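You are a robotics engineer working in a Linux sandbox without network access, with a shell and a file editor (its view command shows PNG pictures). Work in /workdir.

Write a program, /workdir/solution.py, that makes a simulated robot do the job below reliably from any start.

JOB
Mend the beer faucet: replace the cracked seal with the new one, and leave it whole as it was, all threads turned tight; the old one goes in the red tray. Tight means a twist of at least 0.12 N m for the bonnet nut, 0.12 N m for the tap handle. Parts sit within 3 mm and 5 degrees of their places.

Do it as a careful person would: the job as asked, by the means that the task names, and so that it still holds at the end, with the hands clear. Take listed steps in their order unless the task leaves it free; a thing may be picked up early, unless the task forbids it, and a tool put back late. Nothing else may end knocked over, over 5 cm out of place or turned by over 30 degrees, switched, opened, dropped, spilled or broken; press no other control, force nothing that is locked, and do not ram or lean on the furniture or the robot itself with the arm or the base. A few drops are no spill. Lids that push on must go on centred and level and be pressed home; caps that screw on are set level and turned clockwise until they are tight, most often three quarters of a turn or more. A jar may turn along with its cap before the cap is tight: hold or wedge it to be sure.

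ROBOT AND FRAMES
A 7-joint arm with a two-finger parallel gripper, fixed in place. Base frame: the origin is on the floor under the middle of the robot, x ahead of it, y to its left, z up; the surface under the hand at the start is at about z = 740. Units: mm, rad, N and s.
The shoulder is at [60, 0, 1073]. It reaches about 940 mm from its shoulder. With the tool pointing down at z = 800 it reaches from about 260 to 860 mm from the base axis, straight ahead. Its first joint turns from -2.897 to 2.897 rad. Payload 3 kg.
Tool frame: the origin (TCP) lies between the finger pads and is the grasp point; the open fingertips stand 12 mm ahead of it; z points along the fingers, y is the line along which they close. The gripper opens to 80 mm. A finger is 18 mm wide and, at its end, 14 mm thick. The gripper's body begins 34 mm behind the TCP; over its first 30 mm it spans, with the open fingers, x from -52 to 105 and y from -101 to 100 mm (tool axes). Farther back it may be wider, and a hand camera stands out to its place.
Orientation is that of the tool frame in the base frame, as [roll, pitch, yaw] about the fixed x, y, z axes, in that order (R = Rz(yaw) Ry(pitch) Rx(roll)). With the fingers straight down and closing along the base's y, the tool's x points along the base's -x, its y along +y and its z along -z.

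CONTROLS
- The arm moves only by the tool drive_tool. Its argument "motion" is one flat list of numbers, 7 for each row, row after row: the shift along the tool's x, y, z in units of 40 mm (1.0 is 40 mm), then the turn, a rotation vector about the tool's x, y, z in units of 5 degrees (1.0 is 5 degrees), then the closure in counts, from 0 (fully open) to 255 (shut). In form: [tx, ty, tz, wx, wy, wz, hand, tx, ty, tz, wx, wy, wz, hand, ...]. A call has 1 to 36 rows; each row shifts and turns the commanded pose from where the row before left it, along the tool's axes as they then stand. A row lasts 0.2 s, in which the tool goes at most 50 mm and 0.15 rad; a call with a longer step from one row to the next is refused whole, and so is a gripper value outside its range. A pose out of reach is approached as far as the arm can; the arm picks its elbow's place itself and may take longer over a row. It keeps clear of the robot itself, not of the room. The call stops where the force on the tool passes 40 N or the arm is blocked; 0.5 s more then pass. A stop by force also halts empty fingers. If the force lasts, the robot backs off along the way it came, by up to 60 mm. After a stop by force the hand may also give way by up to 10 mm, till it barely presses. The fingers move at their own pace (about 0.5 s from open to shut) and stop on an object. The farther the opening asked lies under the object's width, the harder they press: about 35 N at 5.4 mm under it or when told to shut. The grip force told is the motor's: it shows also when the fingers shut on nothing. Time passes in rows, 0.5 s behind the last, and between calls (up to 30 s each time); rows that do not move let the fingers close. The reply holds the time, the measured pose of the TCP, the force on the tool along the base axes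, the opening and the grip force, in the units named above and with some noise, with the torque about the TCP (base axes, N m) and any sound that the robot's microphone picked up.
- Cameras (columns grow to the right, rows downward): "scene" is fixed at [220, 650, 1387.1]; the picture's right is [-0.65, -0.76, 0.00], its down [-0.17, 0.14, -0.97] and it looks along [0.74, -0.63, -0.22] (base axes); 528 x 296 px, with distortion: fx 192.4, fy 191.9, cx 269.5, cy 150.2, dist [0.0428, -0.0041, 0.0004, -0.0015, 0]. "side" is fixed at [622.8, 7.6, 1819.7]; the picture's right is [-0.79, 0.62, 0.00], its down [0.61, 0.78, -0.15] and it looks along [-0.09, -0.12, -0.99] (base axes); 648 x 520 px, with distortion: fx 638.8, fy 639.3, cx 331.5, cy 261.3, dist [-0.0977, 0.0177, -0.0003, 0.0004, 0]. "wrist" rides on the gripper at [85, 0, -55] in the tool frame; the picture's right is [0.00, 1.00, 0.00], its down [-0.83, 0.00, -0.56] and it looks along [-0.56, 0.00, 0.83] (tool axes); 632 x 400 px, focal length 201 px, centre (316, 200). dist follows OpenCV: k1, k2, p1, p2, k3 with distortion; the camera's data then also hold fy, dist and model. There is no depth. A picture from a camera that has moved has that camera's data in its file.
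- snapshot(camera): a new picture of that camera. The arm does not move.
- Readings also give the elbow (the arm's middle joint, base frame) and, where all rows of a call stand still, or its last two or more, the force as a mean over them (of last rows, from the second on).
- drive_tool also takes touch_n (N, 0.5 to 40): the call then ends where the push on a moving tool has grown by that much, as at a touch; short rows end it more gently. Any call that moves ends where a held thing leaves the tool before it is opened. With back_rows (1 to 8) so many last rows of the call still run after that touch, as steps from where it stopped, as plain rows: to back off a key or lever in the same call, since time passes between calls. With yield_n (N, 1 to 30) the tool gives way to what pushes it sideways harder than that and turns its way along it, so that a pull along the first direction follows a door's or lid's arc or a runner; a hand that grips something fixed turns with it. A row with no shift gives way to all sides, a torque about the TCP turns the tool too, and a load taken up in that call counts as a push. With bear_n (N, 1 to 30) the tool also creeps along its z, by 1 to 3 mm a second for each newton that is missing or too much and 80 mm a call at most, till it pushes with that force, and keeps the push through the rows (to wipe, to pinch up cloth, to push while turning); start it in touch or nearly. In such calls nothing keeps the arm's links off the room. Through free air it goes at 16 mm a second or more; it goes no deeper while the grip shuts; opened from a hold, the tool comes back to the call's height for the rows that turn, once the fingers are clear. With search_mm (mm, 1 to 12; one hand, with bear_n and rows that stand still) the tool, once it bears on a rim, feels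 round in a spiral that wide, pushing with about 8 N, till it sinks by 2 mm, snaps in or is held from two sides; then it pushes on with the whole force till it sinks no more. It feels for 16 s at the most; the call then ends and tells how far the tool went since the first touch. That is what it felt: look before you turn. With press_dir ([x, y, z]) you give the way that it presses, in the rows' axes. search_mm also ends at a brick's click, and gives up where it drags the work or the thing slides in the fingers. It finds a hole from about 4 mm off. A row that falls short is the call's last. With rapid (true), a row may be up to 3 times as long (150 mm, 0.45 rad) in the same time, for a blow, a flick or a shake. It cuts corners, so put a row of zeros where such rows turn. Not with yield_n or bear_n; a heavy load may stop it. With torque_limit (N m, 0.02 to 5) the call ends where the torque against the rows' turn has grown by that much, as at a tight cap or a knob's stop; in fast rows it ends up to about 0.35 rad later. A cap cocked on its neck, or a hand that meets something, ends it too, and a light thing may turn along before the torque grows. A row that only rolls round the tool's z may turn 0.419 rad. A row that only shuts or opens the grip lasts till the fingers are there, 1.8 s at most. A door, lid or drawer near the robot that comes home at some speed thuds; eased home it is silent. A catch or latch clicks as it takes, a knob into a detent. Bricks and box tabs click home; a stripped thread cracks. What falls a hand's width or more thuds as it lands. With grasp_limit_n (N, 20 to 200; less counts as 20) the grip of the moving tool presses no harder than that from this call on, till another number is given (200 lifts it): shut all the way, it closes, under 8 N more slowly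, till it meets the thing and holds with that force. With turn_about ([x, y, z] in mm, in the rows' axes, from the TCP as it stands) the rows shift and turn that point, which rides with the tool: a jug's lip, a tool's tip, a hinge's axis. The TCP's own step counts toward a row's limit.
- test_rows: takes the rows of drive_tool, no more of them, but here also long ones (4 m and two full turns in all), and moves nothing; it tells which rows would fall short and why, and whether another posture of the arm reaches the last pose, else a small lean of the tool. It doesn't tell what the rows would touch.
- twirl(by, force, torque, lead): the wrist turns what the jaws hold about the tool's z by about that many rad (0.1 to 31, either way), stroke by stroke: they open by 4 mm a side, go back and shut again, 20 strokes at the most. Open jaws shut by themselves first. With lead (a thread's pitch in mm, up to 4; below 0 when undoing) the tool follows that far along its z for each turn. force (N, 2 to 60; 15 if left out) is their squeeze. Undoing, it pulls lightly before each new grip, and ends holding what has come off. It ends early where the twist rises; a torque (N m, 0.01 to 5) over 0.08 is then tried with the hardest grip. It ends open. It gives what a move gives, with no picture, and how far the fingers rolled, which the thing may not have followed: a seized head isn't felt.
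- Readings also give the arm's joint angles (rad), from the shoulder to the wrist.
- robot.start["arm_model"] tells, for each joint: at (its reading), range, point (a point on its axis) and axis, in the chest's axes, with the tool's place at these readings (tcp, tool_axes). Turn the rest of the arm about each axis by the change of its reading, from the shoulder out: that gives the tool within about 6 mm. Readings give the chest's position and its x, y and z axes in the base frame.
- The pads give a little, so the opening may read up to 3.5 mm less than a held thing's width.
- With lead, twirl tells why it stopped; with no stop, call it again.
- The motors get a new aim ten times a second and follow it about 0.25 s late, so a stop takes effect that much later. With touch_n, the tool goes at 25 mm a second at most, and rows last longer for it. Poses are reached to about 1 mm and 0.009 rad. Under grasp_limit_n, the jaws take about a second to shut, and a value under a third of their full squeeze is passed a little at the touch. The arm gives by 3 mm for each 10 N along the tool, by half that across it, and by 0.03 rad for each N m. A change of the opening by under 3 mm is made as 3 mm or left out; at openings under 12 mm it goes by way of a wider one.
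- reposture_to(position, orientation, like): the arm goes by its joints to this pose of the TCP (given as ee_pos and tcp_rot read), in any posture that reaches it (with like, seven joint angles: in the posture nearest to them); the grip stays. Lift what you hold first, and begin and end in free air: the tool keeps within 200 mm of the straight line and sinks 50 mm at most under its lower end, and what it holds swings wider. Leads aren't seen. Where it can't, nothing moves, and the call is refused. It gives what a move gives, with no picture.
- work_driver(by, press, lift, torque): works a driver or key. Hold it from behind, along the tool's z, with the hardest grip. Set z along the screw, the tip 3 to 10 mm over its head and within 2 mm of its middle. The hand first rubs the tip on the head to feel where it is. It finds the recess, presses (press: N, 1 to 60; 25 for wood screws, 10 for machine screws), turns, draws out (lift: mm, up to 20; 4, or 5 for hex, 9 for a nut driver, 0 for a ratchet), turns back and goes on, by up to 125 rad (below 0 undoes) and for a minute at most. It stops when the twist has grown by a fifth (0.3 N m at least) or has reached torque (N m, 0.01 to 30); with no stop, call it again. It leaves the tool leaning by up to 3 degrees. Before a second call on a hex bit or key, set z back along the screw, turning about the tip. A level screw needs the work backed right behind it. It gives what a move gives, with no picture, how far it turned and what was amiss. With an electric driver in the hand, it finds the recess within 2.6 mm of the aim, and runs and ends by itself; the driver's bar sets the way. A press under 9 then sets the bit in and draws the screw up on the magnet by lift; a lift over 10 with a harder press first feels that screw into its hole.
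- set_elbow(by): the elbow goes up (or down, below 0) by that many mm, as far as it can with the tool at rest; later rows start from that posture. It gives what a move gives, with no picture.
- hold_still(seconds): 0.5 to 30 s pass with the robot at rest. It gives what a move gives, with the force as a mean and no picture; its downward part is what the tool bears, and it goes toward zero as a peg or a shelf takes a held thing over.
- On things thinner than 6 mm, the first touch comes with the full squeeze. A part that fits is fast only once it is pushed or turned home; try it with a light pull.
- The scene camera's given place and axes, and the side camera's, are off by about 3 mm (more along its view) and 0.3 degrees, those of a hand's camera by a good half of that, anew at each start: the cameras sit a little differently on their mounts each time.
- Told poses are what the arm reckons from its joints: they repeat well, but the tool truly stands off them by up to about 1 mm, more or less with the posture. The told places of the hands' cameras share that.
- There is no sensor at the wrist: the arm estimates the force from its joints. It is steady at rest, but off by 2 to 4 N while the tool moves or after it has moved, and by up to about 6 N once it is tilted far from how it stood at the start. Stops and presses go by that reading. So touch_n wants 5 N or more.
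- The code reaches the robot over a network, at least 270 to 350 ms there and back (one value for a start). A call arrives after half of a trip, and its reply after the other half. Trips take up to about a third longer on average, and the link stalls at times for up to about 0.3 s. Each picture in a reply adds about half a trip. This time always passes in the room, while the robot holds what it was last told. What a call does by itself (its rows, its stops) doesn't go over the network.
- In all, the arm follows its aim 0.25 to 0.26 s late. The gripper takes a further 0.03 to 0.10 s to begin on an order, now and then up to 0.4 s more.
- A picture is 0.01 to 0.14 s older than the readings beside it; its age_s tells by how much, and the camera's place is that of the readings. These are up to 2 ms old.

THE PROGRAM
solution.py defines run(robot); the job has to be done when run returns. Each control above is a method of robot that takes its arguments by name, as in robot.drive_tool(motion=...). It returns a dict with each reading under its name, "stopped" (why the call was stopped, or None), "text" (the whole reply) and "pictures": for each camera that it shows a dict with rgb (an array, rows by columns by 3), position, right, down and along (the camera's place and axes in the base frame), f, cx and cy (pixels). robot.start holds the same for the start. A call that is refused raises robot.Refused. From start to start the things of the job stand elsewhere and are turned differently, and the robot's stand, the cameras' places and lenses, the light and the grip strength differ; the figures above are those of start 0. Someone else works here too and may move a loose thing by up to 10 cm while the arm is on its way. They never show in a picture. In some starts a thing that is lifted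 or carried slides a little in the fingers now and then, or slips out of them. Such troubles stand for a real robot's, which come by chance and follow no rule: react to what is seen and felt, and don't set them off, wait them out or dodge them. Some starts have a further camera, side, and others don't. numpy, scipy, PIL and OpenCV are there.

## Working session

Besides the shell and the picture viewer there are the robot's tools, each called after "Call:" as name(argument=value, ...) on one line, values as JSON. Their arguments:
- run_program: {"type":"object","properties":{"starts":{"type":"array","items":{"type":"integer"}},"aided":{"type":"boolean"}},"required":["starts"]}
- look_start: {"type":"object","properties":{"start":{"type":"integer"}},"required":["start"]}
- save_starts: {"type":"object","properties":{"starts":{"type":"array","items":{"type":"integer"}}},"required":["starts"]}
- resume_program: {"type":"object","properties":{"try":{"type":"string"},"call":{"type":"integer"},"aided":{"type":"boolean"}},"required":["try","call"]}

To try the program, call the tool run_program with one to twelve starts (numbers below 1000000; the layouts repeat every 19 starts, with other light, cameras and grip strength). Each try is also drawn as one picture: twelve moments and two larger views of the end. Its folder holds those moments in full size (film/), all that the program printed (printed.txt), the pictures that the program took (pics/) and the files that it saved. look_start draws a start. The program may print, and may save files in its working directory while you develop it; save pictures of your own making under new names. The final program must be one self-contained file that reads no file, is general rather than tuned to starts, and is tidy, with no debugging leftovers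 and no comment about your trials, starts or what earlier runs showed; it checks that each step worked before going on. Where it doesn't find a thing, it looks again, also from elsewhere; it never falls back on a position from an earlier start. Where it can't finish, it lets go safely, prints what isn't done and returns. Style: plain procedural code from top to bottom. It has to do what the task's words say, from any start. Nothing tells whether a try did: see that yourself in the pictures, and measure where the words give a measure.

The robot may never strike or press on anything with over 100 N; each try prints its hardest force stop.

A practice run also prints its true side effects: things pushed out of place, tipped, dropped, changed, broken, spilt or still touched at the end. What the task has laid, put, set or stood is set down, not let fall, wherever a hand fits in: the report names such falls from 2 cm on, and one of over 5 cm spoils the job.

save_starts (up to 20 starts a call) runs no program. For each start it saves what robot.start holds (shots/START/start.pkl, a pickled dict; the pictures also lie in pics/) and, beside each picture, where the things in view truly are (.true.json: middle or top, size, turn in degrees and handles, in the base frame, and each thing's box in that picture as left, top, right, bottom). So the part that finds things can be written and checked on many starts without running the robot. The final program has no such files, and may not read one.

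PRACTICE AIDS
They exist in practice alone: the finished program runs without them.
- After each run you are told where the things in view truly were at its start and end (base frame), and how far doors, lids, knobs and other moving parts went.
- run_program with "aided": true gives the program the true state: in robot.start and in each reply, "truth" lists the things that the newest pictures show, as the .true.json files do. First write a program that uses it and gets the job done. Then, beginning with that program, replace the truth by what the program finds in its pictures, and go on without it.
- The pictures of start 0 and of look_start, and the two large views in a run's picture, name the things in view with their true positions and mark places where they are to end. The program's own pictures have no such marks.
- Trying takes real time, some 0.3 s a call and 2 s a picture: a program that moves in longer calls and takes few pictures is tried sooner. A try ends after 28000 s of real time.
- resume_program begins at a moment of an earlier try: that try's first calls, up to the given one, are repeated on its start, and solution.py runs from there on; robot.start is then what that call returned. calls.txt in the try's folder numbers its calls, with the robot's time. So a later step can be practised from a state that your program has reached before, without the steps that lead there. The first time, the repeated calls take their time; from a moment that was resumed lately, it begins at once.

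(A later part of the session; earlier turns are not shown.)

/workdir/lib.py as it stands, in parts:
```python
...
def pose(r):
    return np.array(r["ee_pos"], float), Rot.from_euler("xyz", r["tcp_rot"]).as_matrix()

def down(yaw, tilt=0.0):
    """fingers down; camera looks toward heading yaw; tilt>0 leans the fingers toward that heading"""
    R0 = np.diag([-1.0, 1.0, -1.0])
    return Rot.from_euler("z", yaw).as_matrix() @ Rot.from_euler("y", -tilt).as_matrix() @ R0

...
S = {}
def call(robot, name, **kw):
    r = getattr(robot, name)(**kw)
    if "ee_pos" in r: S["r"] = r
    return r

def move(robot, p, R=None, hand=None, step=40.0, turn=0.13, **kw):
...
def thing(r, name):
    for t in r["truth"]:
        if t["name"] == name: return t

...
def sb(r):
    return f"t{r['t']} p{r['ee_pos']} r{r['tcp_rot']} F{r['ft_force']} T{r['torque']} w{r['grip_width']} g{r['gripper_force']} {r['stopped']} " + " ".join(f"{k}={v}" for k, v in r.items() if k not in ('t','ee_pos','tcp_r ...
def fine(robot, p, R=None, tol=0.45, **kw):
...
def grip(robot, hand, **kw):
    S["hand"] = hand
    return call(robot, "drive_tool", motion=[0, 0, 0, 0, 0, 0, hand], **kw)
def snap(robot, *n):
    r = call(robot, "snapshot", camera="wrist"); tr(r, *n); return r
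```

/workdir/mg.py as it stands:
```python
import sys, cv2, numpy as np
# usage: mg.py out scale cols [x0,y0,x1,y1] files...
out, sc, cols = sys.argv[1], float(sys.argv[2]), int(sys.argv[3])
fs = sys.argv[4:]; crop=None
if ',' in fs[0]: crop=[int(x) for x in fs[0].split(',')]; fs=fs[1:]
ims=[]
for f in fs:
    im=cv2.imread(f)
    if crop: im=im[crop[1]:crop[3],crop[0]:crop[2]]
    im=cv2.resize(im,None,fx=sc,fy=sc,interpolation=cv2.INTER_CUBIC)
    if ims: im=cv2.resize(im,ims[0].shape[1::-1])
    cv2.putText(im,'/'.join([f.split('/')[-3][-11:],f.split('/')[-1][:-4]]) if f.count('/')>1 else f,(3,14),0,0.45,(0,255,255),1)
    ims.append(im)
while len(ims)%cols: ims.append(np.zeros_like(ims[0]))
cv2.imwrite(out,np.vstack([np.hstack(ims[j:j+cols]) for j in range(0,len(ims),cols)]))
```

View /workdir/v/a.png

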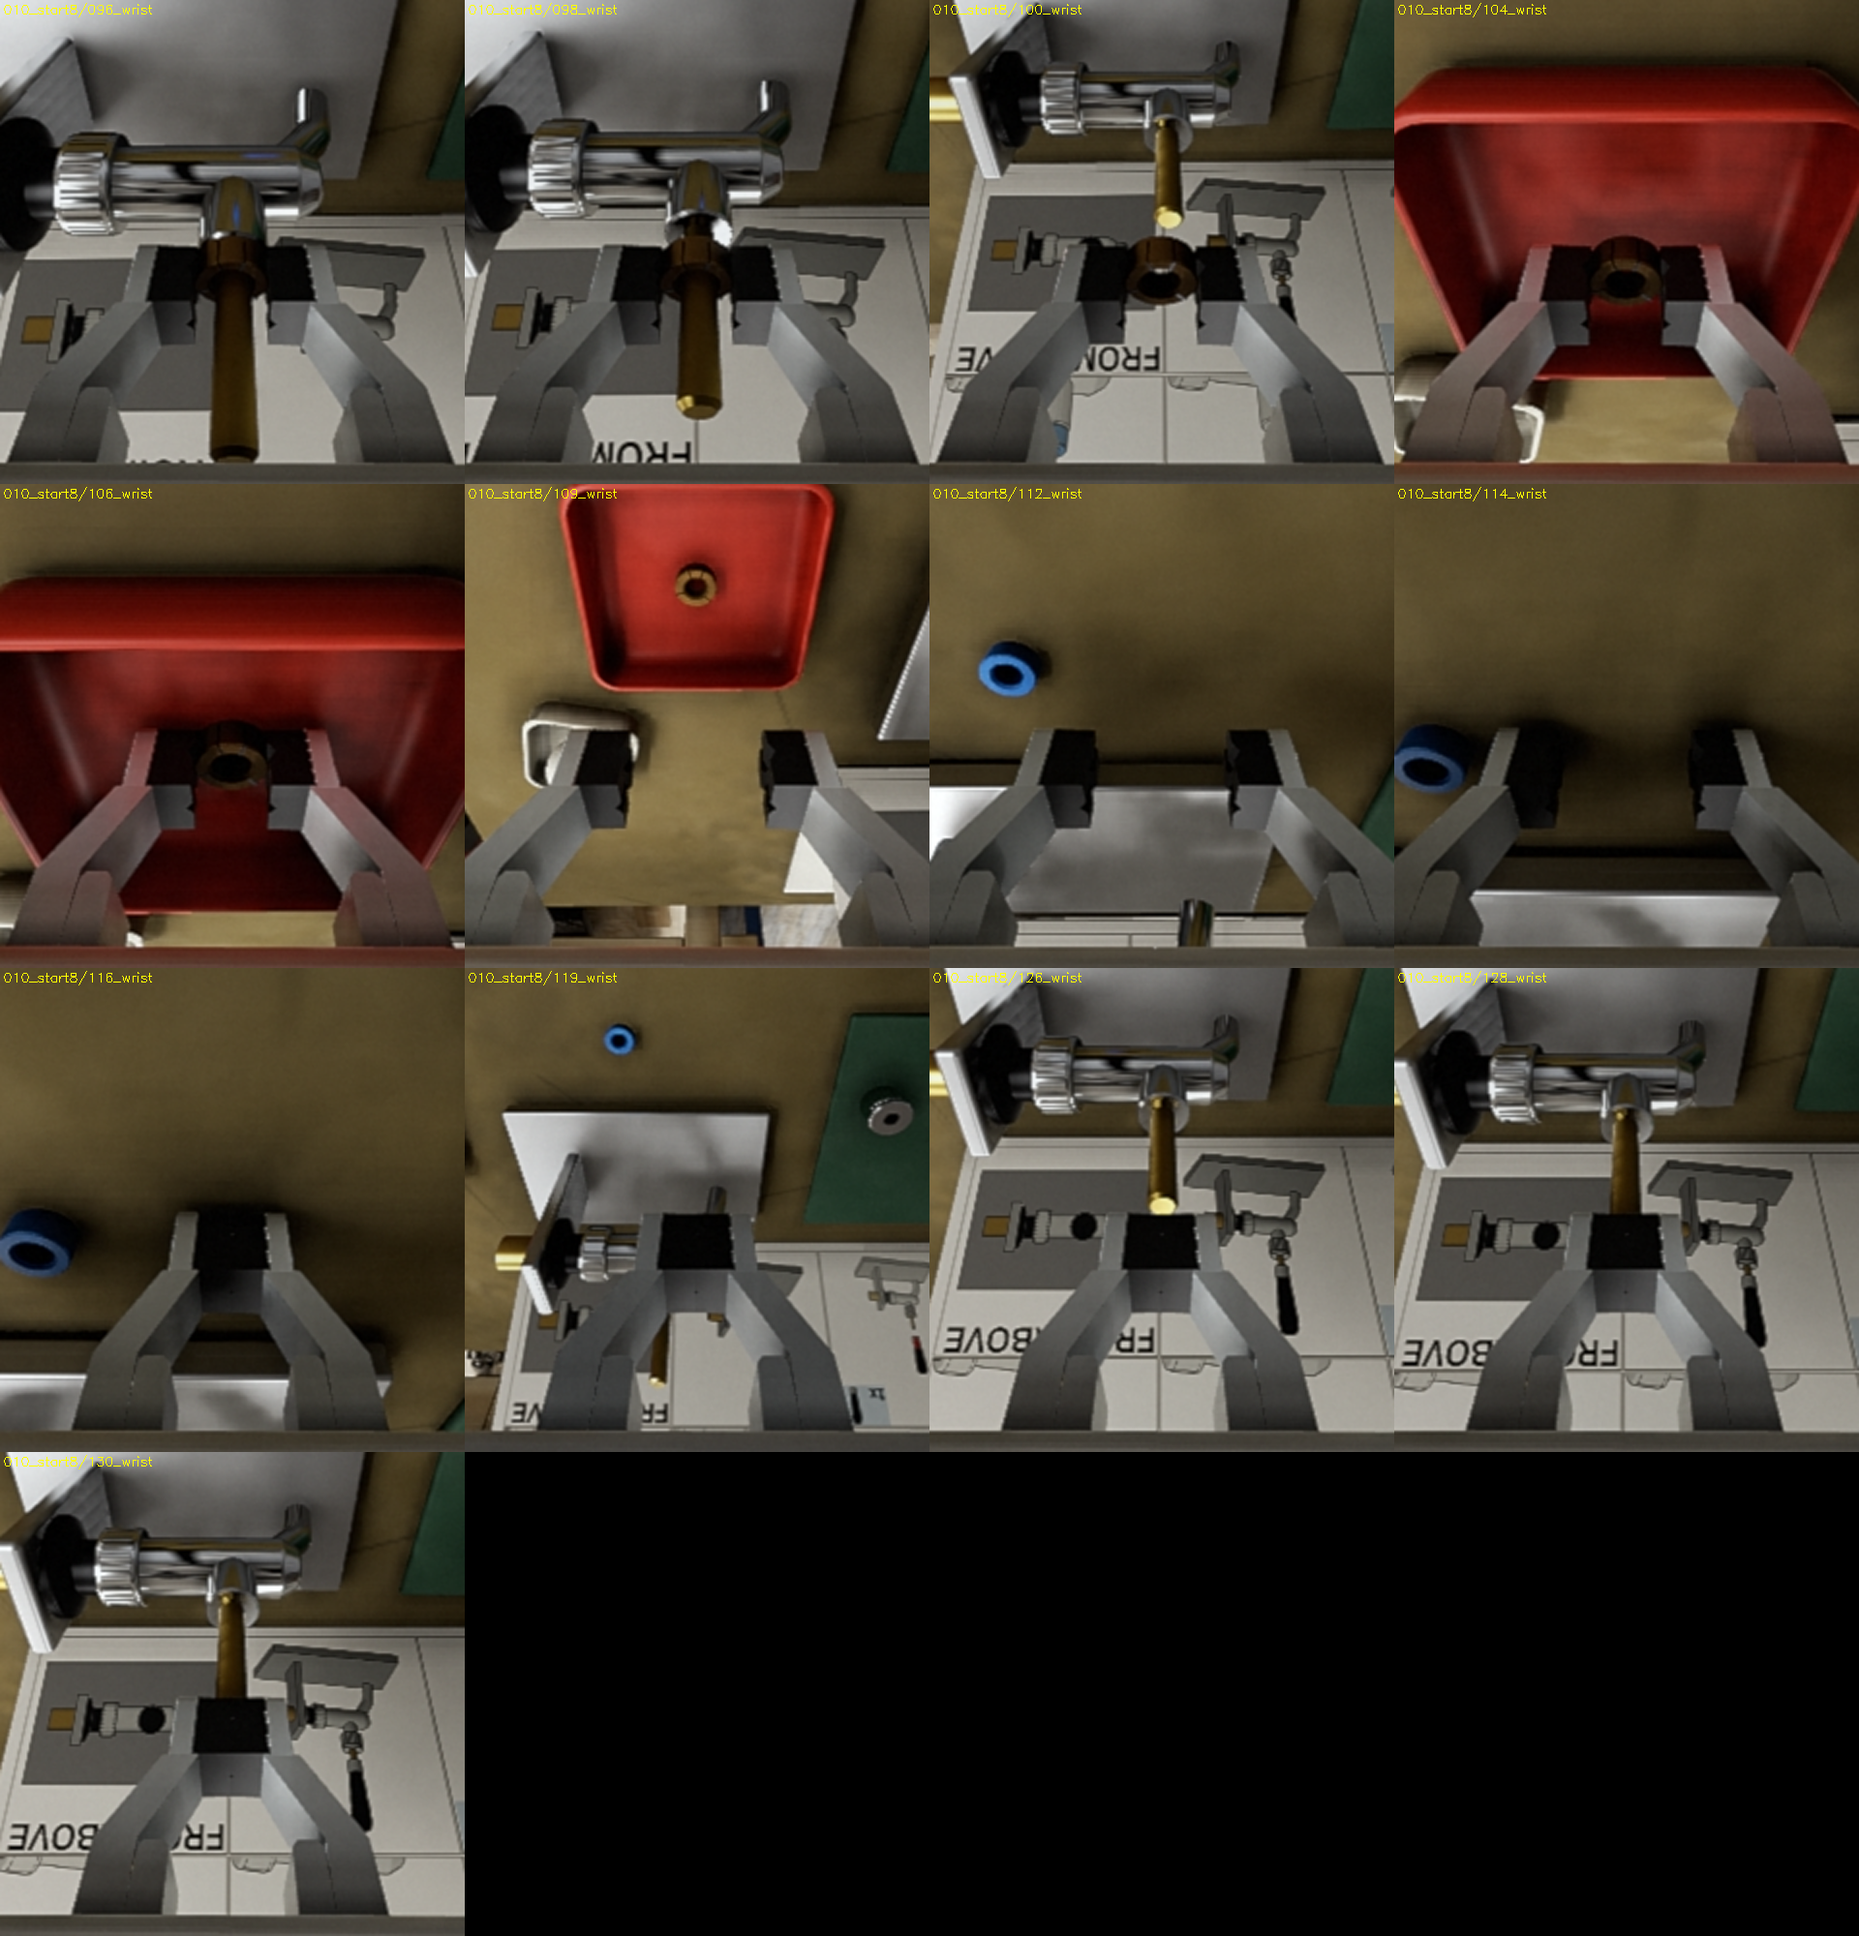

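```bash
cd /workdir; cat > body.py <<'E'
def run(robot):
    S["r"] = robot.start; S["hand"] = 150
    c = np.array([505.0, 260, 0]); yaw = 0; z = np.array([0, 0, 1.0])
    s = np.array([393.0, 228, 0])
    r = move(robot, s + 790 * z, down(0)); print(sb(r)); snap(robot, "new")
    r = fine(robot, s + 753.5 * z, down(0)); print(sb(r)); snap(robot, "new")
    r = grip(robot, 255, grasp_limit_n=20); print(sb(r)); snap(robot, "new")
    r = move(robot, s + 925 * z - [20, 0, 0]); print(sb(r)); snap(robot, "new")
    r = fine(robot, c + 918 * z + [0, 0.7, 0], down(0)); print(sb(r)); snap(robot, "new")
    r = move(robot, c + 890 * z + [0, 0.7, 0], step=1, touch_n=6); print(sb(r)); snap(robot, "new")
    r = move(robot, c + 860 * z + [0, 0.7, 0], step=1, touch_n=10); print(sb(r)); snap(robot, "new")
    r = grip(robot, 150); print(sb(r)); snap(robot, "new")
    r = move(robot, c + 930 * z, down(0), step=15); print(sb(r)); snap(robot, "new")
    m = np.array([440, 409.5, 0])
    r = move(robot, m + 900 * z, down(0), hand=100); print(sb(r)); snap(robot, "nut")
    r = move(robot, m + 810 * z, down(0)); print(sb(r)); n = thing(snap(robot, "nut"), "bonnet nut")
    m = np.array(n["centre"]) * [1, 1, 0]
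    r = fine(robot, m + 765 * z, down(0)); print(sb(r))
    r = grip(robot, 255, grasp_limit_n=30); print(sb(r)); snap(robot, "nut")
    r = move(robot, m + 930 * z); print(sb(r))
    r = fine(robot, c + 925 * z + [0, 0.7, 0], down(0)); print(sb(r)); snap(robot, "nut")
    r = move(robot, c + 860 * z + [0, 0.7, 0], step=2, touch_n=6); print(sb(r)); snap(robot, "nut")
E
cat lib.py body.py > solution.py; sed -n '84,94p' runs/010_start8/calls.txt
```

```text
84 375.5 s drive_tool
85 377.0 s drive_tool
86 377.3 s snapshot
87 380.5 s drive_tool
88 382.5 s drive_tool
89 382.9 s snapshot
90 384.1 s drive_tool
91 384.6 s snapshot
92 386.9 s drive_tool
93 387.3 s snapshot
94 389.3 s drive_tool
```

Call:
resume_program(try="010_start8", call=88, aided=true)

```text
start 8: the program ran to its end; ended at 437 s after 37 calls; force stops 0; side effects: faucet bonnet is still touched; picture: runs/011_start8/film.png
truly, at the start (base frame, mm): new seal middle [390.0, 279.0, 744.0], turned 152.0 degrees; bonnet nut middle [505.0, 260.0, 857.0], turned -90.0 degrees; tap handle middle [505.0, 260.0, 923.0], turned -90.0 degrees; faucet scrap top [465.0, 35.0, 744.0], turned -90.0 degrees; red tray middle [465.0, 35.0, 752.0], turned -90.0 degrees; beer faucet middle [505.0, 235.0, 819.0], turned -90.0 degrees
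truly, at the end (base frame, mm): bonnet nut middle [505.0, 260.0, 866.0], turned 90.0 degrees; tap handle middle [469.0, 499.0, 787.0], turned 92.0 degrees; cracked seal middle [465.0, 34.0, 748.0], turned -90.0 degrees; faucet scrap top [465.0, 35.0, 744.0], turned -90.0 degrees; beer faucet middle [505.0, 235.0, 819.0], turned -90.0 degrees; faucet leaflet middle [700.0, 326.0, 873.0], turned -90.0 degrees; bar mat middle [475.0, 460.0, 743.0], turned -90.0 degrees; red tray middle [465.0, 35.0, 752.0], turned -90.0 degrees; table football ball middle [580.0, -35.0, 761.0], turned 168.0 degrees; odds dish middle [580.0, -35.0, 749.0], turned -102.0 degrees
eal [505.0, 260.0, 880.0] 151.0 0 [876.0, 884.0] [18.0, 18.0, 8.0]
t408.2 p[504.6, 260.7, 868.1] r[-3.136, 0.002, 3.138] F[-0.4, -1.2, 1.9] T[0.06, -0.03, -0.09] w17.4 g18.1 stopped in row 25: the force on the tool changed by as much as was asked; the commanded pose now lies on the row's line, as far along as the tool got stopped in row 25=the force on the tool changed by as much as was asked; the commanded pose now lies on the row's line, as far along as the tool got
    new seal [505.0, 260.0, 859.0] 151.0 0 [855.0, 863.0] [18.0, 18.0, 8.0]
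t409.9 p[504.6, 260.7, 868.1] r[-3.136, 0.002, 3.138] F[-0.4, -1.3, 1.2] T[0.07, -0.04, -0.09] w33.4 g0.0 None mean force=[-0.36, -1.27, 1.21]
    new seal [505.0, 260.0, 859.0] 151.0 0 [855.0, 863.0] [18.0, 18.0, 8.0]
t412.3 p[505.3, 259.7, 929.9] r[3.139, -0.002, -3.138] F[-1.0, -1.2, -1.7] T[0.06, -0.18, -0.05] w33.4 g0.1 None 
    new seal [505.0, 260.0, 859.0] 151.0 0 [855.0, 863.0] [18.0, 18.0, 8.0]
t414.7 p[439.3, 410.0, 900.2] r[3.141, -0.002, -3.14] F[0.8, -2.1, 0.0] T[0.24, 0.08, -0.03] w48.3 g0.1 None 
    bonnet nut [440.0, 409.0, 756.0] 90.0 0 [746.0, 767.0] [27.0, 27.0, 21.0]
t416.6 p[441.4, 408.6, 810.3] r[-3.14, 0.003, 3.134] F[0.3, -1.0, 0.2] T[0.15, -0.07, -0.06] w48.3 g0.0 None 
    bonnet nut [440.0, 409.0, 756.0] 90.0 0 [746.0, 767.0] [27.0, 27.0, 21.0]
   fine 2 [ 0.1  0.  -0.2]
t420.8 p[439.9, 409.0, 765.2] r[3.14, -0.003, -3.138] F[1.7, -0.7, -1.5] T[0.05, 0.04, -0.03] w48.3 g0.2 None 
t422.6 p[439.9, 409.2, 765.4] r[3.14, -0.003, -3.136] F[0.8, -1.1, 1.1] T[0.03, 0.03, -0.02] w26.7 g28.9 None mean force=[1.19, -0.85, -0.27]
    bonnet nut [440.0, 408.0, 756.0] 90.0 0 [746.0, 767.0] [27.0, 27.0, 21.0]
t425.0 p[439.2, 408.4, 928.8] r[3.14, -0.003, -3.136] F[0.3, 1.2, -2.9] T[-0.14, 0.02, -0.18] w26.7 g29.1 None 
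   fine 3 [-0.2  0.2  0. ]
t430.1 p[505.2, 260.5, 925.0] r[-3.14, 0.001, 3.14] F[-0.7, -1.7, -2.6] T[0.12, -0.08, -0.01] w26.7 g28.6 None 
    bonnet nut [505.0, 260.0, 915.0] 90.0 0 [905.0, 926.0] [27.0, 27.0, 21.0]
t436.8 p[505.2, 261.0, 874.8] r[-3.14, 0.001, 3.14] F[0.4, 1.1, 0.8] T[-0.06, 0.04, 0.06] w26.7 g28.4 stopped in row 26: the force on the tool changed by as much as was asked; the commanded pose now lies on the row's line, as far along as the tool got stopped in row 26=the force on the tool changed by as much as was asked; the commanded pose now lies on the row's line, as far along as the tool got
    bonnet nut [505.0, 260.0, 866.0] 90.0 0 [855.0, 876.0] [27.0, 27.0, 21.0]
```

```bash
cd /workdir; cut -c1-160 runs/011_start8/printed.txt; python3 mg.py v/a.png 1.6 5 196,130,436,380 $(ls runs/011_start8/pics/*wrist.png | tail -14 )
```

```text
t383.8 p[392.6, 227.9, 790.3] r[3.138, 0.002, 3.138] F[0.5, 1.0, 0.5] T[-0.1, -0.01, -0.04] w33.4 g0.0 None 
    new seal [393.0, 228.0, 744.0] 152.0 0 [740.0, 748.0] [18.0, 18.0, 8.0]
   fine 1 [-0.2 -0.1  0.3]
t386.4 p[393.2, 228.1, 753.2] r[-3.14, 0.0, -3.136] F[1.3, -1.0, -0.1] T[0.05, 0.05, -0.04] w33.4 g0.0 None 
    new seal [393.0, 228.0, 744.0] 152.0 0 [740.0, 748.0] [18.0, 18.0, 8.0]
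t388.6 p[393.2, 228.1, 753.2] r[-3.14, 0.0, -3.136] F[1.2, -1.0, -0.1] T[0.06, 0.06, -0.05] w17.4 g17.1 None mean force=[1.27, -0.98, -0.16]
    new seal [393.0, 227.0, 744.0] 151.0 0 [740.0, 748.0] [18.0, 18.0, 8.0]
t391.2 p[372.6, 227.8, 925.2] r[-3.14, 0.0, -3.136] F[0.5, -0.8, -0.2] T[0.04, -0.05, -0.04] w17.4 g17.6 None 
    new seal [372.0, 227.0, 916.0] 151.0 0 [912.0, 920.0] [18.0, 18.0, 8.0]
   fine 1 [-0.2  0.  -0.1]
t394.4 p[505.2, 260.7, 918.1] r[-3.136, 0.002, 3.138] F[1.2, -0.2, 0.2] T[-0.04, -0.02, -0.01] w17.4 g17.6 None 
    new seal [505.0, 259.0, 909.0] 151.0 0 [905.0, 913.0] [18.0, 18.0, 8.0]
t401.6 p[504.9, 260.8, 889.0] r[-3.136, 0.002, 3.136] F[0.9, -1.3, -0.7] T[0.14, -0.07, -0.04] w17.4 g17.4 None 
    new seal [505.0, 260.0, 880.0] 151.0 0 [876.0, 884.0] [18.0, 18.0, 8.0]
t408.2 p[504.6, 260.7, 868.1] r[-3.136, 0.002, 3.138] F[-0.4, -1.2, 1.9] T[0.06, -0.03, -0.09] w17.4 g18.1 stopped in row 25: the force on the tool changed by a
    new seal [505.0, 260.0, 859.0] 151.0 0 [855.0, 863.0] [18.0, 18.0, 8.0]
t409.9 p[504.6, 260.7, 868.1] r[-3.136, 0.002, 3.138] F[-0.4, -1.3, 1.2] T[0.07, -0.04, -0.09] w33.4 g0.0 None mean force=[-0.36, -1.27, 1.21]
    new seal [505.0, 260.0, 859.0] 151.0 0 [855.0, 863.0] [18.0, 18.0, 8.0]
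t412.3 p[505.3, 259.7, 929.9] r[3.139, -0.002, -3.138] F[-1.0, -1.2, -1.7] T[0.06, -0.18, -0.05] w33.4 g0.1 None 
    new seal [505.0, 260.0, 859.0] 151.0 0 [855.0, 863.0] [18.0, 18.0, 8.0]
t414.7 p[439.3, 410.0, 900.2] r[3.141, -0.002, -3.14] F[0.8, -2.1, 0.0] T[0.24, 0.08, -0.03] w48.3 g0.1 None 
    bonnet nut [440.0, 409.0, 756.0] 90.0 0 [746.0, 767.0] [27.0, 27.0, 21.0]
t416.6 p[441.4, 408.6, 810.3] r[-3.14, 0.003, 3.134] F[0.3, -1.0, 0.2] T[0.15, -0.07, -0.06] w48.3 g0.0 None 
    bonnet nut [440.0, 409.0, 756.0] 90.0 0 [746.0, 767.0] [27.0, 27.0, 21.0]
   fine 2 [ 0.1  0.  -0.2]
t420.8 p[439.9, 409.0, 765.2] r[3.14, -0.003, -3.138] F[1.7, -0.7, -1.5] T[0.05, 0.04, -0.03] w48.3 g0.2 None 
t422.6 p[439.9, 409.2, 765.4] r[3.14, -0.003, -3.136] F[0.8, -1.1, 1.1] T[0.03, 0.03, -0.02] w26.7 g28.9 None mean force=[1.19, -0.85, -0.27]
    bonnet nut [440.0, 408.0, 756.0] 90.0 0 [746.0, 767.0] [27.0, 27.0, 21.0]
t425.0 p[439.2, 408.4, 928.8] r[3.14, -0.003, -3.136] F[0.3, 1.2, -2.9] T[-0.14, 0.02, -0.18] w26.7 g29.1 None 
   fine 3 [-0.2  0.2  0. ]
t430.1 p[505.2, 260.5, 925.0] r[-3.14, 0.001, 3.14] F[-0.7, -1.7, -2.6] T[0.12, -0.08, -0.01] w26.7 g28.6 None 
    bonnet nut [505.0, 260.0, 915.0] 90.0 0 [905.0, 926.0] [27.0, 27.0, 21.0]
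t436.8 p[505.2, 261.0, 874.8] r[-3.14, 0.001, 3.14] F[0.4, 1.1, 0.8] T[-0.06, 0.04, 0.06] w26.7 g28.4 stopped in row 26: the force on the tool changed by as muc
    bonnet nut [505.0, 260.0, 866.0] 90.0 0 [855.0, 876.0] [27.0, 27.0, 21.0]
```

View /workdir/v/a.png

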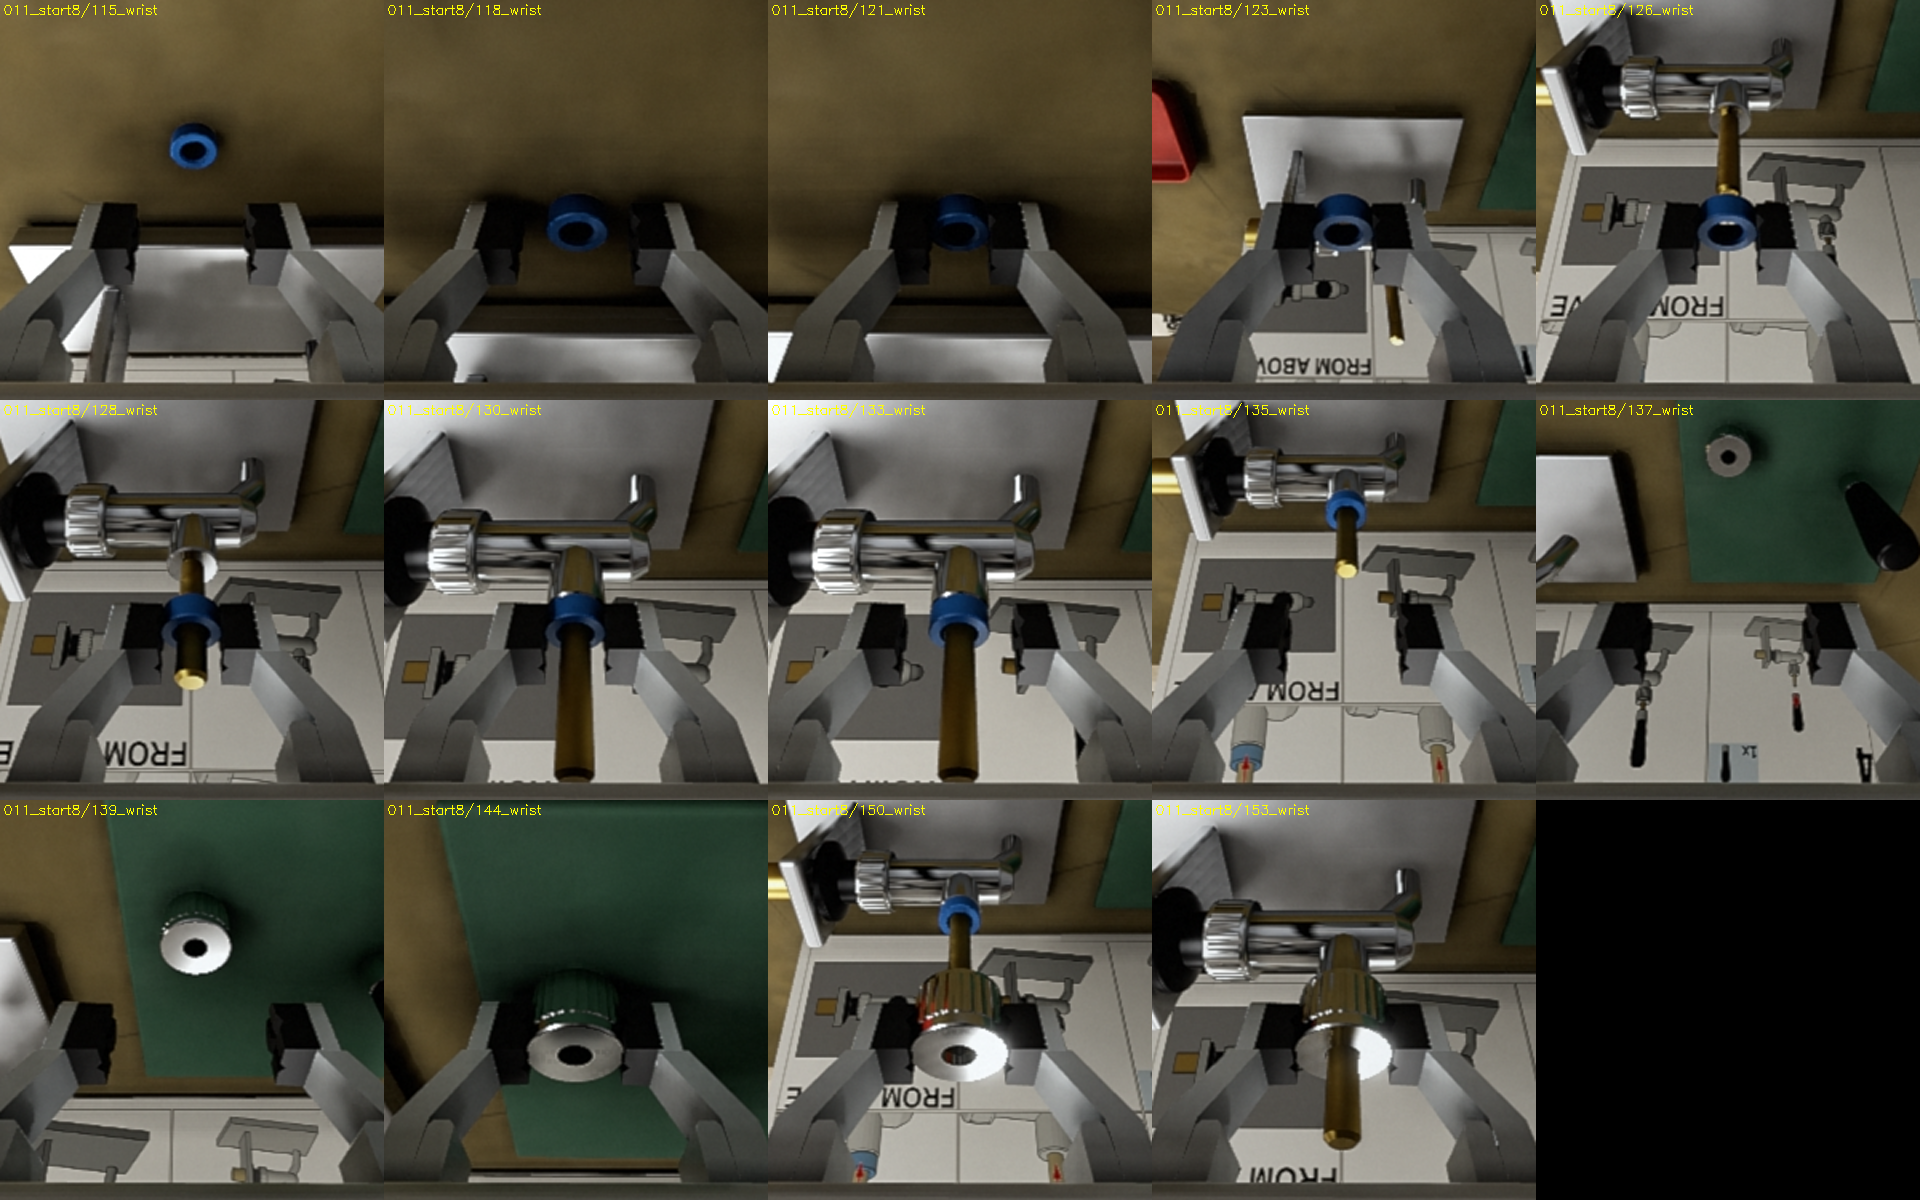

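```bash
cd /workdir; cat > body.py <<'E'
def run(robot):
    S["r"] = robot.start; S["hand"] = 255
    c = np.array([505.0, 260, 0]); yaw = 0; z = np.array([0, 0, 1.0])
    for i in range(4):
        r = call(robot, "twirl", by=20, force=20, torque=0.3, lead=1.5); print(sb(r)); snap(robot, "nut")
        if r["stopped"]: break
    p, R = pose(S["r"]); S["hand"] = 100
    r = move(robot, p + 70 * z, step=15); print(sb(r)); snap(robot, "nut")
    m = np.array([469, 499, 0])
    r = move(robot, m + 930 * z, down(0), hand=100); print(sb(r)); snap(robot, "handle")
    r = move(robot, m + 870 * z, down(0)); print(sb(r)); n = thing(snap(robot, "handle"), "tap handle")
    m = np.array(n["centre"]) * [1, 1, 0]
    r = fine(robot, m + 812 * z + [0, 0.7, 0], down(0)); print(sb(r))
    r = grip(robot, 255, grasp_limit_n=30); print(sb(r)); snap(robot, "handle")
    r = move(robot, m + 985 * z); print(sb(r))
    r = fine(robot, c + 975 * z + [0, 0.7, 0], down(0)); print(sb(r)); snap(robot, "handle")
    r = move(robot, c + 945 * z + [0, 0.7, 0], step=1.5, touch_n=6); print(sb(r)); snap(robot, "handle")
    for i in range(4):
        r = call(robot, "twirl", by=25, force=20, torque=0.3, lead=2); print(sb(r)); snap(robot, "handle")
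        if r["stopped"]: break
    p, R = pose(S["r"]); S["hand"] = 100
    r = move(robot, p + 70 * z, step=15); print(sb(r)); snap(robot, "handle", "nut")
E
cat lib.py body.py > solution.py; tail -2 runs/011_start8/calls.txt
```

```text
124 436.8 s drive_tool
125 437.1 s snapshot
```

Call:
resume_program(try="011_start8", call=124, aided=true)

```text
start 8: the program ran to its end; ended at 660 s after 32 calls; force stops 1, the hardest at 40 N; side effects: none; picture: runs/012_start8/film.png
truly, at the start (base frame, mm): new seal middle [390.0, 279.0, 744.0], turned 152.0 degrees; bonnet nut middle [505.0, 260.0, 857.0], turned -90.0 degrees; tap handle middle [505.0, 260.0, 923.0], turned -90.0 degrees; faucet scrap top [465.0, 35.0, 744.0], turned -90.0 degrees; red tray middle [465.0, 35.0, 752.0], turned -90.0 degrees; beer faucet middle [505.0, 235.0, 819.0], turned -90.0 degrees
truly, at the end (base frame, mm): bonnet nut middle [505.0, 260.0, 861.0], turned 158.0 degrees; tap handle middle [505.0, 260.0, 924.0], turned 91.0 degrees; cracked seal middle [465.0, 34.0, 748.0], turned -90.0 degrees; faucet scrap top [465.0, 35.0, 744.0], turned -90.0 degrees; beer faucet middle [505.0, 235.0, 819.0], turned -90.0 degrees; faucet leaflet middle [700.0, 326.0, 873.0], turned -90.0 degrees; bar mat middle [475.0, 460.0, 743.0], turned -90.0 degrees; red tray middle [465.0, 35.0, 752.0], turned -90.0 degrees; table football ball middle [580.0, -35.0, 761.0], turned 168.0 degrees; odds dish middle [580.0, -35.0, 749.0], turned -102.0 degrees
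0]
t550.1 p[469.4, 498.8, 870.1] r[3.14, 0.002, -3.138] F[-1.4, -2.2, -1.2] T[0.16, -0.13, -0.02] w48.8 g0.0 None stops so far=1, the hardest at 40 N
    tap handle [469.0, 499.0, 787.0] 92.0 0 [746.0, 828.0] [26.0, 26.0, 82.0]
   fine 2 [-0.2 -0.4 -0.1]
t554.2 p[469.2, 500.1, 812.1] r[3.14, 0.002, -3.14] F[-1.4, -1.3, 0.1] T[0.14, -0.23, -0.03] w48.8 g0.0 None stops so far=1, the hardest at 40 N
t555.9 p[469.4, 500.3, 812.2] r[-3.138, -0.003, -3.14] F[-0.5, -0.9, -0.4] T[0.16, -0.18, -0.04] w25.3 g27.6 None mean force=[-1.36, -1.35, 0.0] stops so far=1, the hardest at 40 N
    tap handle [468.0, 499.0, 787.0] 92.0 1 [746.0, 828.0] [26.0, 26.0, 82.0]
t558.4 p[466.7, 498.5, 985.1] r[-3.136, -0.005, -3.14] F[1.7, -1.1, -0.8] T[0.13, 0.14, 0.03] w25.3 g28.1 None stops so far=1, the hardest at 40 N
   fine 4 [ 0.2  0.5 -0.1]
t566.0 p[504.8, 260.3, 975.0] r[3.138, 0.009, 3.138] F[0.9, -0.3, -2.2] T[-0.01, 0.07, -0.04] w25.3 g27.6 None stops so far=1, the hardest at 40 N
    tap handle [504.0, 259.0, 950.0] 91.0 0 [909.0, 991.0] [26.0, 26.0, 82.0]
t571.0 p[506.2, 261.1, 953.3] r[3.138, 0.009, 3.138] F[0.2, -0.7, 0.9] T[0.0, 0.03, -0.07] w25.3 g27.7 stopped in row 18: the force on the tool changed by as much as was asked; the commanded pose now lies on the row's line, as far along as the tool got stops so far=1, the hardest at 40 N stopped in row 18=the force on the tool changed by as much as was asked; the commanded pose now lies on the row's line, as far along as the tool got
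    tap handle [505.0, 260.0, 928.0] 91.0 0 [887.0, 969.0] [26.0, 26.0, 82.0]
t632.5 p[505.0, 261.0, 949.4] r[3.138, 0.004, 2.093] F[-0.2, 0.5, -1.7] T[-0.13, -0.04, 0.11] w39.2 g0.1 None mean force=[-0.19, 0.69, -1.65] stops so far=1, the hardest at 40 N fingers rolled=16.755 strokes=6
    tap handle [505.0, 260.0, 924.0] -150.0 0 [883.0, 965.0] [26.0, 26.0, 82.0]
t657.2 p[504.9, 261.1, 949.2] r[-3.142, 0.002, -2.319] F[0.3, -1.0, -0.8] T[0.12, 0.12, -0.04] w40.0 g0.2 the twist at the wrist rose to the torque asked for mean force=[0.3, -0.94, -0.81] stops so far=1, the hardest at 40 N fingers rolled=1.955 strokes=3
    tap handle [505.0, 260.0, 924.0] 91.0 0 [883.0, 965.0] [26.0, 26.0, 82.0]
t659.5 p[504.2, 260.8, 1018.3] r[3.14, 0.002, -2.319] F[1.4, -1.9, 0.2] T[0.09, 0.14, -0.05] w49.0 g0.0 None stops so far=1, the hardest at 40 N
    bonnet nut [505.0, 260.0, 861.0] 158.0 0 [850.0, 871.0] [27.0, 27.0, 21.0]
    tap handle [505.0, 260.0, 924.0] 91.0 0 [883.0, 965.0] [26.0, 26.0, 82.0]
```

```bash
cd /workdir; cut -c1-330 runs/012_start8/printed.txt; python3 mg.py v/a.png 1.6 5 196,130,436,380 $(ls runs/012_start8/pics/*wrist.png | tail -10 )
```

```text
t499.2 p[505.4, 261.0, 869.5] r[-3.138, -0.009, 1.206] F[1.7, -0.5, -1.5] T[0.08, 0.14, -0.05] w41.8 g0.0 None mean force=[1.51, -0.53, -1.89] fingers rolled=17.628 strokes=7
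    bonnet nut [505.0, 260.0, 862.0] 158.0 0 [851.0, 872.0] [27.0, 27.0, 21.0]
t527.4 p[505.2, 261.0, 867.2] r[3.141, -0.011, 1.201] F[-0.3, -0.3, -1.4] T[0.07, -0.09, -0.08] w37.1 g0.0 the force on the tool passed its limit at 40 N (the readings are from after the stop); the commanded pose is now the measured one mean force=[-2.12, -0.42, 0.0] stops so far=1, the hardest at 40 N fingers rolled=6.283 strok
    bonnet nut [505.0, 260.0, 861.0] 158.0 0 [850.0, 871.0] [27.0, 27.0, 21.0]
t540.2 p[504.6, 261.3, 935.8] r[3.138, -0.007, 1.206] F[0.8, 0.8, -1.2] T[-0.03, 0.07, -0.1] w48.8 g0.1 None stops so far=1, the hardest at 40 N
    bonnet nut [505.0, 260.0, 861.0] 158.0 0 [850.0, 871.0] [27.0, 27.0, 21.0]
t548.4 p[469.5, 499.5, 931.0] r[3.136, -0.007, 3.135] F[2.5, 0.3, -0.9] T[-0.08, 0.2, 0.02] w48.8 g0.1 None stops so far=1, the hardest at 40 N
    tap handle [469.0, 499.0, 787.0] 92.0 0 [746.0, 828.0] [26.0, 26.0, 82.0]
t550.1 p[469.4, 498.8, 870.1] r[3.14, 0.002, -3.138] F[-1.4, -2.2, -1.2] T[0.16, -0.13, -0.02] w48.8 g0.0 None stops so far=1, the hardest at 40 N
    tap handle [469.0, 499.0, 787.0] 92.0 0 [746.0, 828.0] [26.0, 26.0, 82.0]
   fine 2 [-0.2 -0.4 -0.1]
t554.2 p[469.2, 500.1, 812.1] r[3.14, 0.002, -3.14] F[-1.4, -1.3, 0.1] T[0.14, -0.23, -0.03] w48.8 g0.0 None stops so far=1, the hardest at 40 N
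t555.9 p[469.4, 500.3, 812.2] r[-3.138, -0.003, -3.14] F[-0.5, -0.9, -0.4] T[0.16, -0.18, -0.04] w25.3 g27.6 None mean force=[-1.36, -1.35, 0.0] stops so far=1, the hardest at 40 N
    tap handle [468.0, 499.0, 787.0] 92.0 1 [746.0, 828.0] [26.0, 26.0, 82.0]
t558.4 p[466.7, 498.5, 985.1] r[-3.136, -0.005, -3.14] F[1.7, -1.1, -0.8] T[0.13, 0.14, 0.03] w25.3 g28.1 None stops so far=1, the hardest at 40 N
   fine 4 [ 0.2  0.5 -0.1]
t566.0 p[504.8, 260.3, 975.0] r[3.138, 0.009, 3.138] F[0.9, -0.3, -2.2] T[-0.01, 0.07, -0.04] w25.3 g27.6 None stops so far=1, the hardest at 40 N
    tap handle [504.0, 259.0, 950.0] 91.0 0 [909.0, 991.0] [26.0, 26.0, 82.0]
t571.0 p[506.2, 261.1, 953.3] r[3.138, 0.009, 3.138] F[0.2, -0.7, 0.9] T[0.0, 0.03, -0.07] w25.3 g27.7 stopped in row 18: the force on the tool changed by as much as was asked; the commanded pose now lies on the row's line, as far along as the tool got stops so far=1, the hardest at 40 N stopped in row 18=the force on the tool c
    tap handle [505.0, 260.0, 928.0] 91.0 0 [887.0, 969.0] [26.0, 26.0, 82.0]
t632.5 p[505.0, 261.0, 949.4] r[3.138, 0.004, 2.093] F[-0.2, 0.5, -1.7] T[-0.13, -0.04, 0.11] w39.2 g0.1 None mean force=[-0.19, 0.69, -1.65] stops so far=1, the hardest at 40 N fingers rolled=16.755 strokes=6
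    tap handle [505.0, 260.0, 924.0] -150.0 0 [883.0, 965.0] [26.0, 26.0, 82.0]
t657.2 p[504.9, 261.1, 949.2] r[-3.142, 0.002, -2.319] F[0.3, -1.0, -0.8] T[0.12, 0.12, -0.04] w40.0 g0.2 the twist at the wrist rose to the torque asked for mean force=[0.3, -0.94, -0.81] stops so far=1, the hardest at 40 N fingers rolled=1.955 strokes=3
    tap handle [505.0, 260.0, 924.0] 91.0 0 [883.0, 965.0] [26.0, 26.0, 82.0]
t659.5 p[504.2, 260.8, 1018.3] r[3.14, 0.002, -2.319] F[1.4, -1.9, 0.2] T[0.09, 0.14, -0.05] w49.0 g0.0 None stops so far=1, the hardest at 40 N
    bonnet nut [505.0, 260.0, 861.0] 158.0 0 [850.0, 871.0] [27.0, 27.0, 21.0]
    tap handle [505.0, 260.0, 924.0] 91.0 0 [883.0, 965.0] [26.0, 26.0, 82.0]
```

View /workdir/v/a.png

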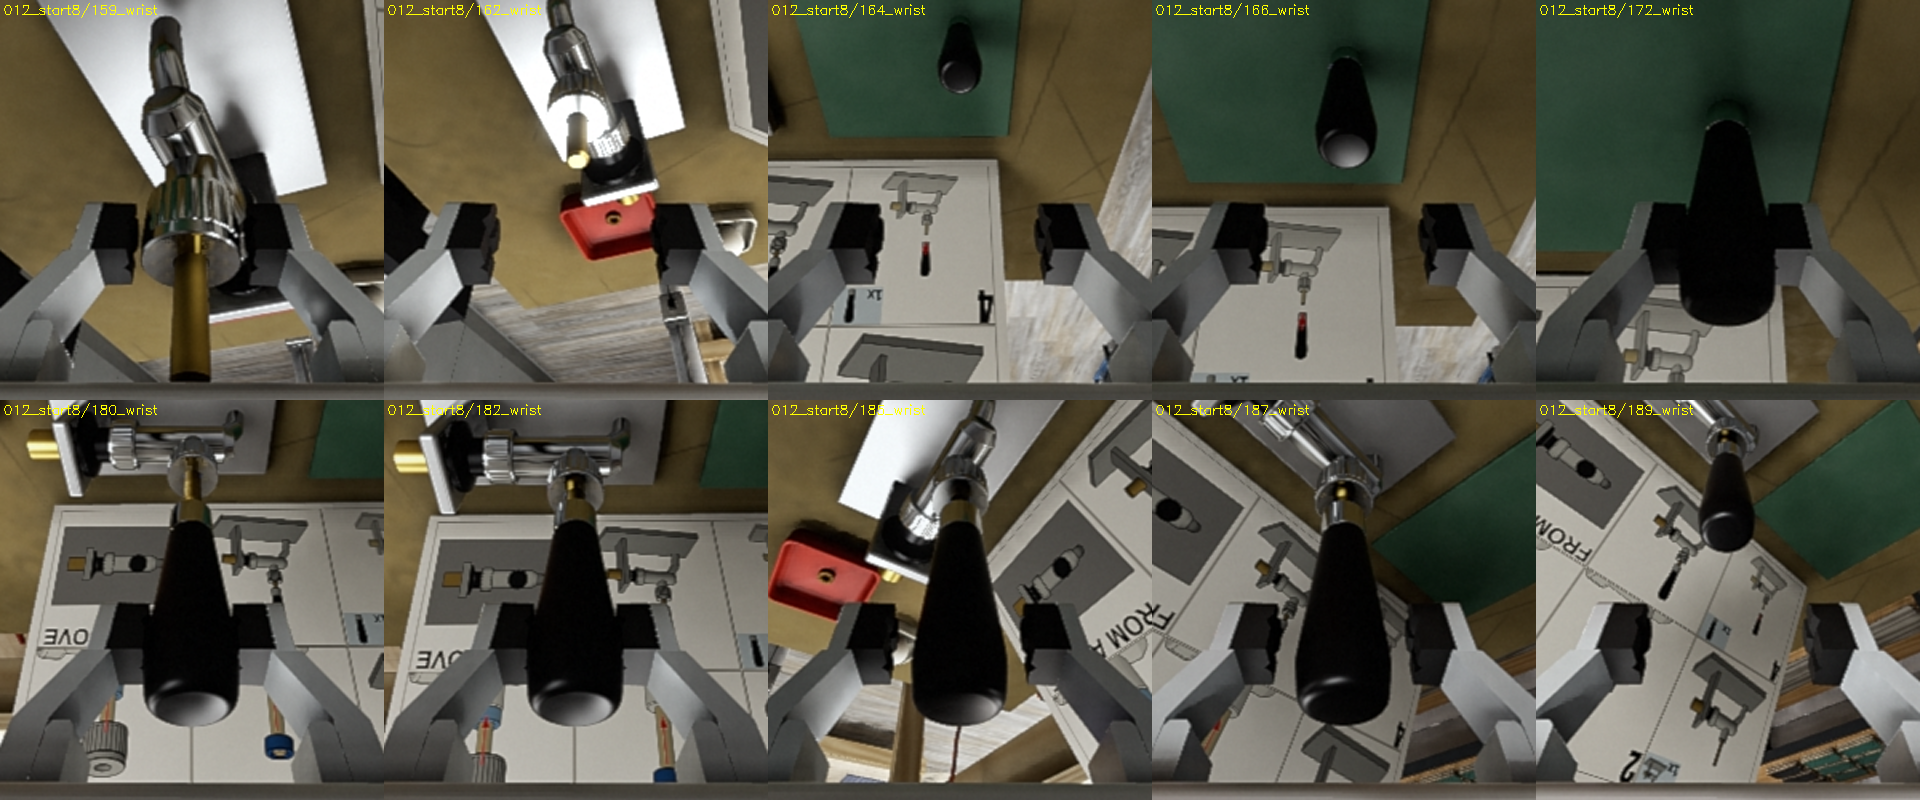

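```bash
cd /workdir; cat >> lib.py <<'E'
def roll(robot, a, per=0.4, **kw):
    n = int(np.ceil(abs(a) / per))
    return call(robot, "drive_tool", motion=[0, 0, 0, 0, 0, np.degrees(a / n) / 5, S["hand"]] * n, **kw)
E
cat > body.py <<'E'
def run(robot):
    S["r"] = robot.start; S["hand"] = 120
    c = np.array([505.0, 260.7, 0]); yaw = 0; z = np.array([0, 0, 1.0])
    print(robot.start["joint angles"])
    r = move(robot, c + 869 * z, down(3.4)); print(sb(r), r["joint angles"])
    for i in range(5):
        r = grip(robot, 255, grasp_limit_n=20); print(sb(r))
        r = roll(robot, 4.4, torque_limit=0.25); print("  turn", sb(r), r["joint angles"]); snap(robot, "nut")
        if r["stopped"]: break
        r = grip(robot, 130); print(sb(r))
        r = roll(robot, -4.4); print("  back", sb(r), r["joint angles"])
        r = call(robot, "drive_tool", motion=[0, 0, 0.8 / 40, 0, 0, 0, S["hand"]])
    r = grip(robot, 130); print(sb(r))
    r = move(robot, c + 866.5 * z, down(2.5)); print(sb(r), r["joint angles"])
    r = grip(robot, 255, grasp_limit_n=200); print(sb(r))
    for i in range(12):
        r = roll(robot, 0.05); print("  turn", sb(r))
        if i % 4 == 3: snap(robot, "nut")
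    for i in range(3):
        r = roll(robot, 0.4, per=0.1); print("  turn", sb(r)); snap(robot, "nut")
E
cat lib.py body.py > solution.py; grep twirl runs/012_start8/calls.txt
```

```text
7 33.8 s twirl
9 66.0 s twirl
11 96.8 s twirl
45 207.2 s twirl
47 271.3 s twirl
49 314.9 s twirl
125 499.2 s twirl
127 527.4 s twirl
151 632.5 s twirl
153 657.2 s twirl
```

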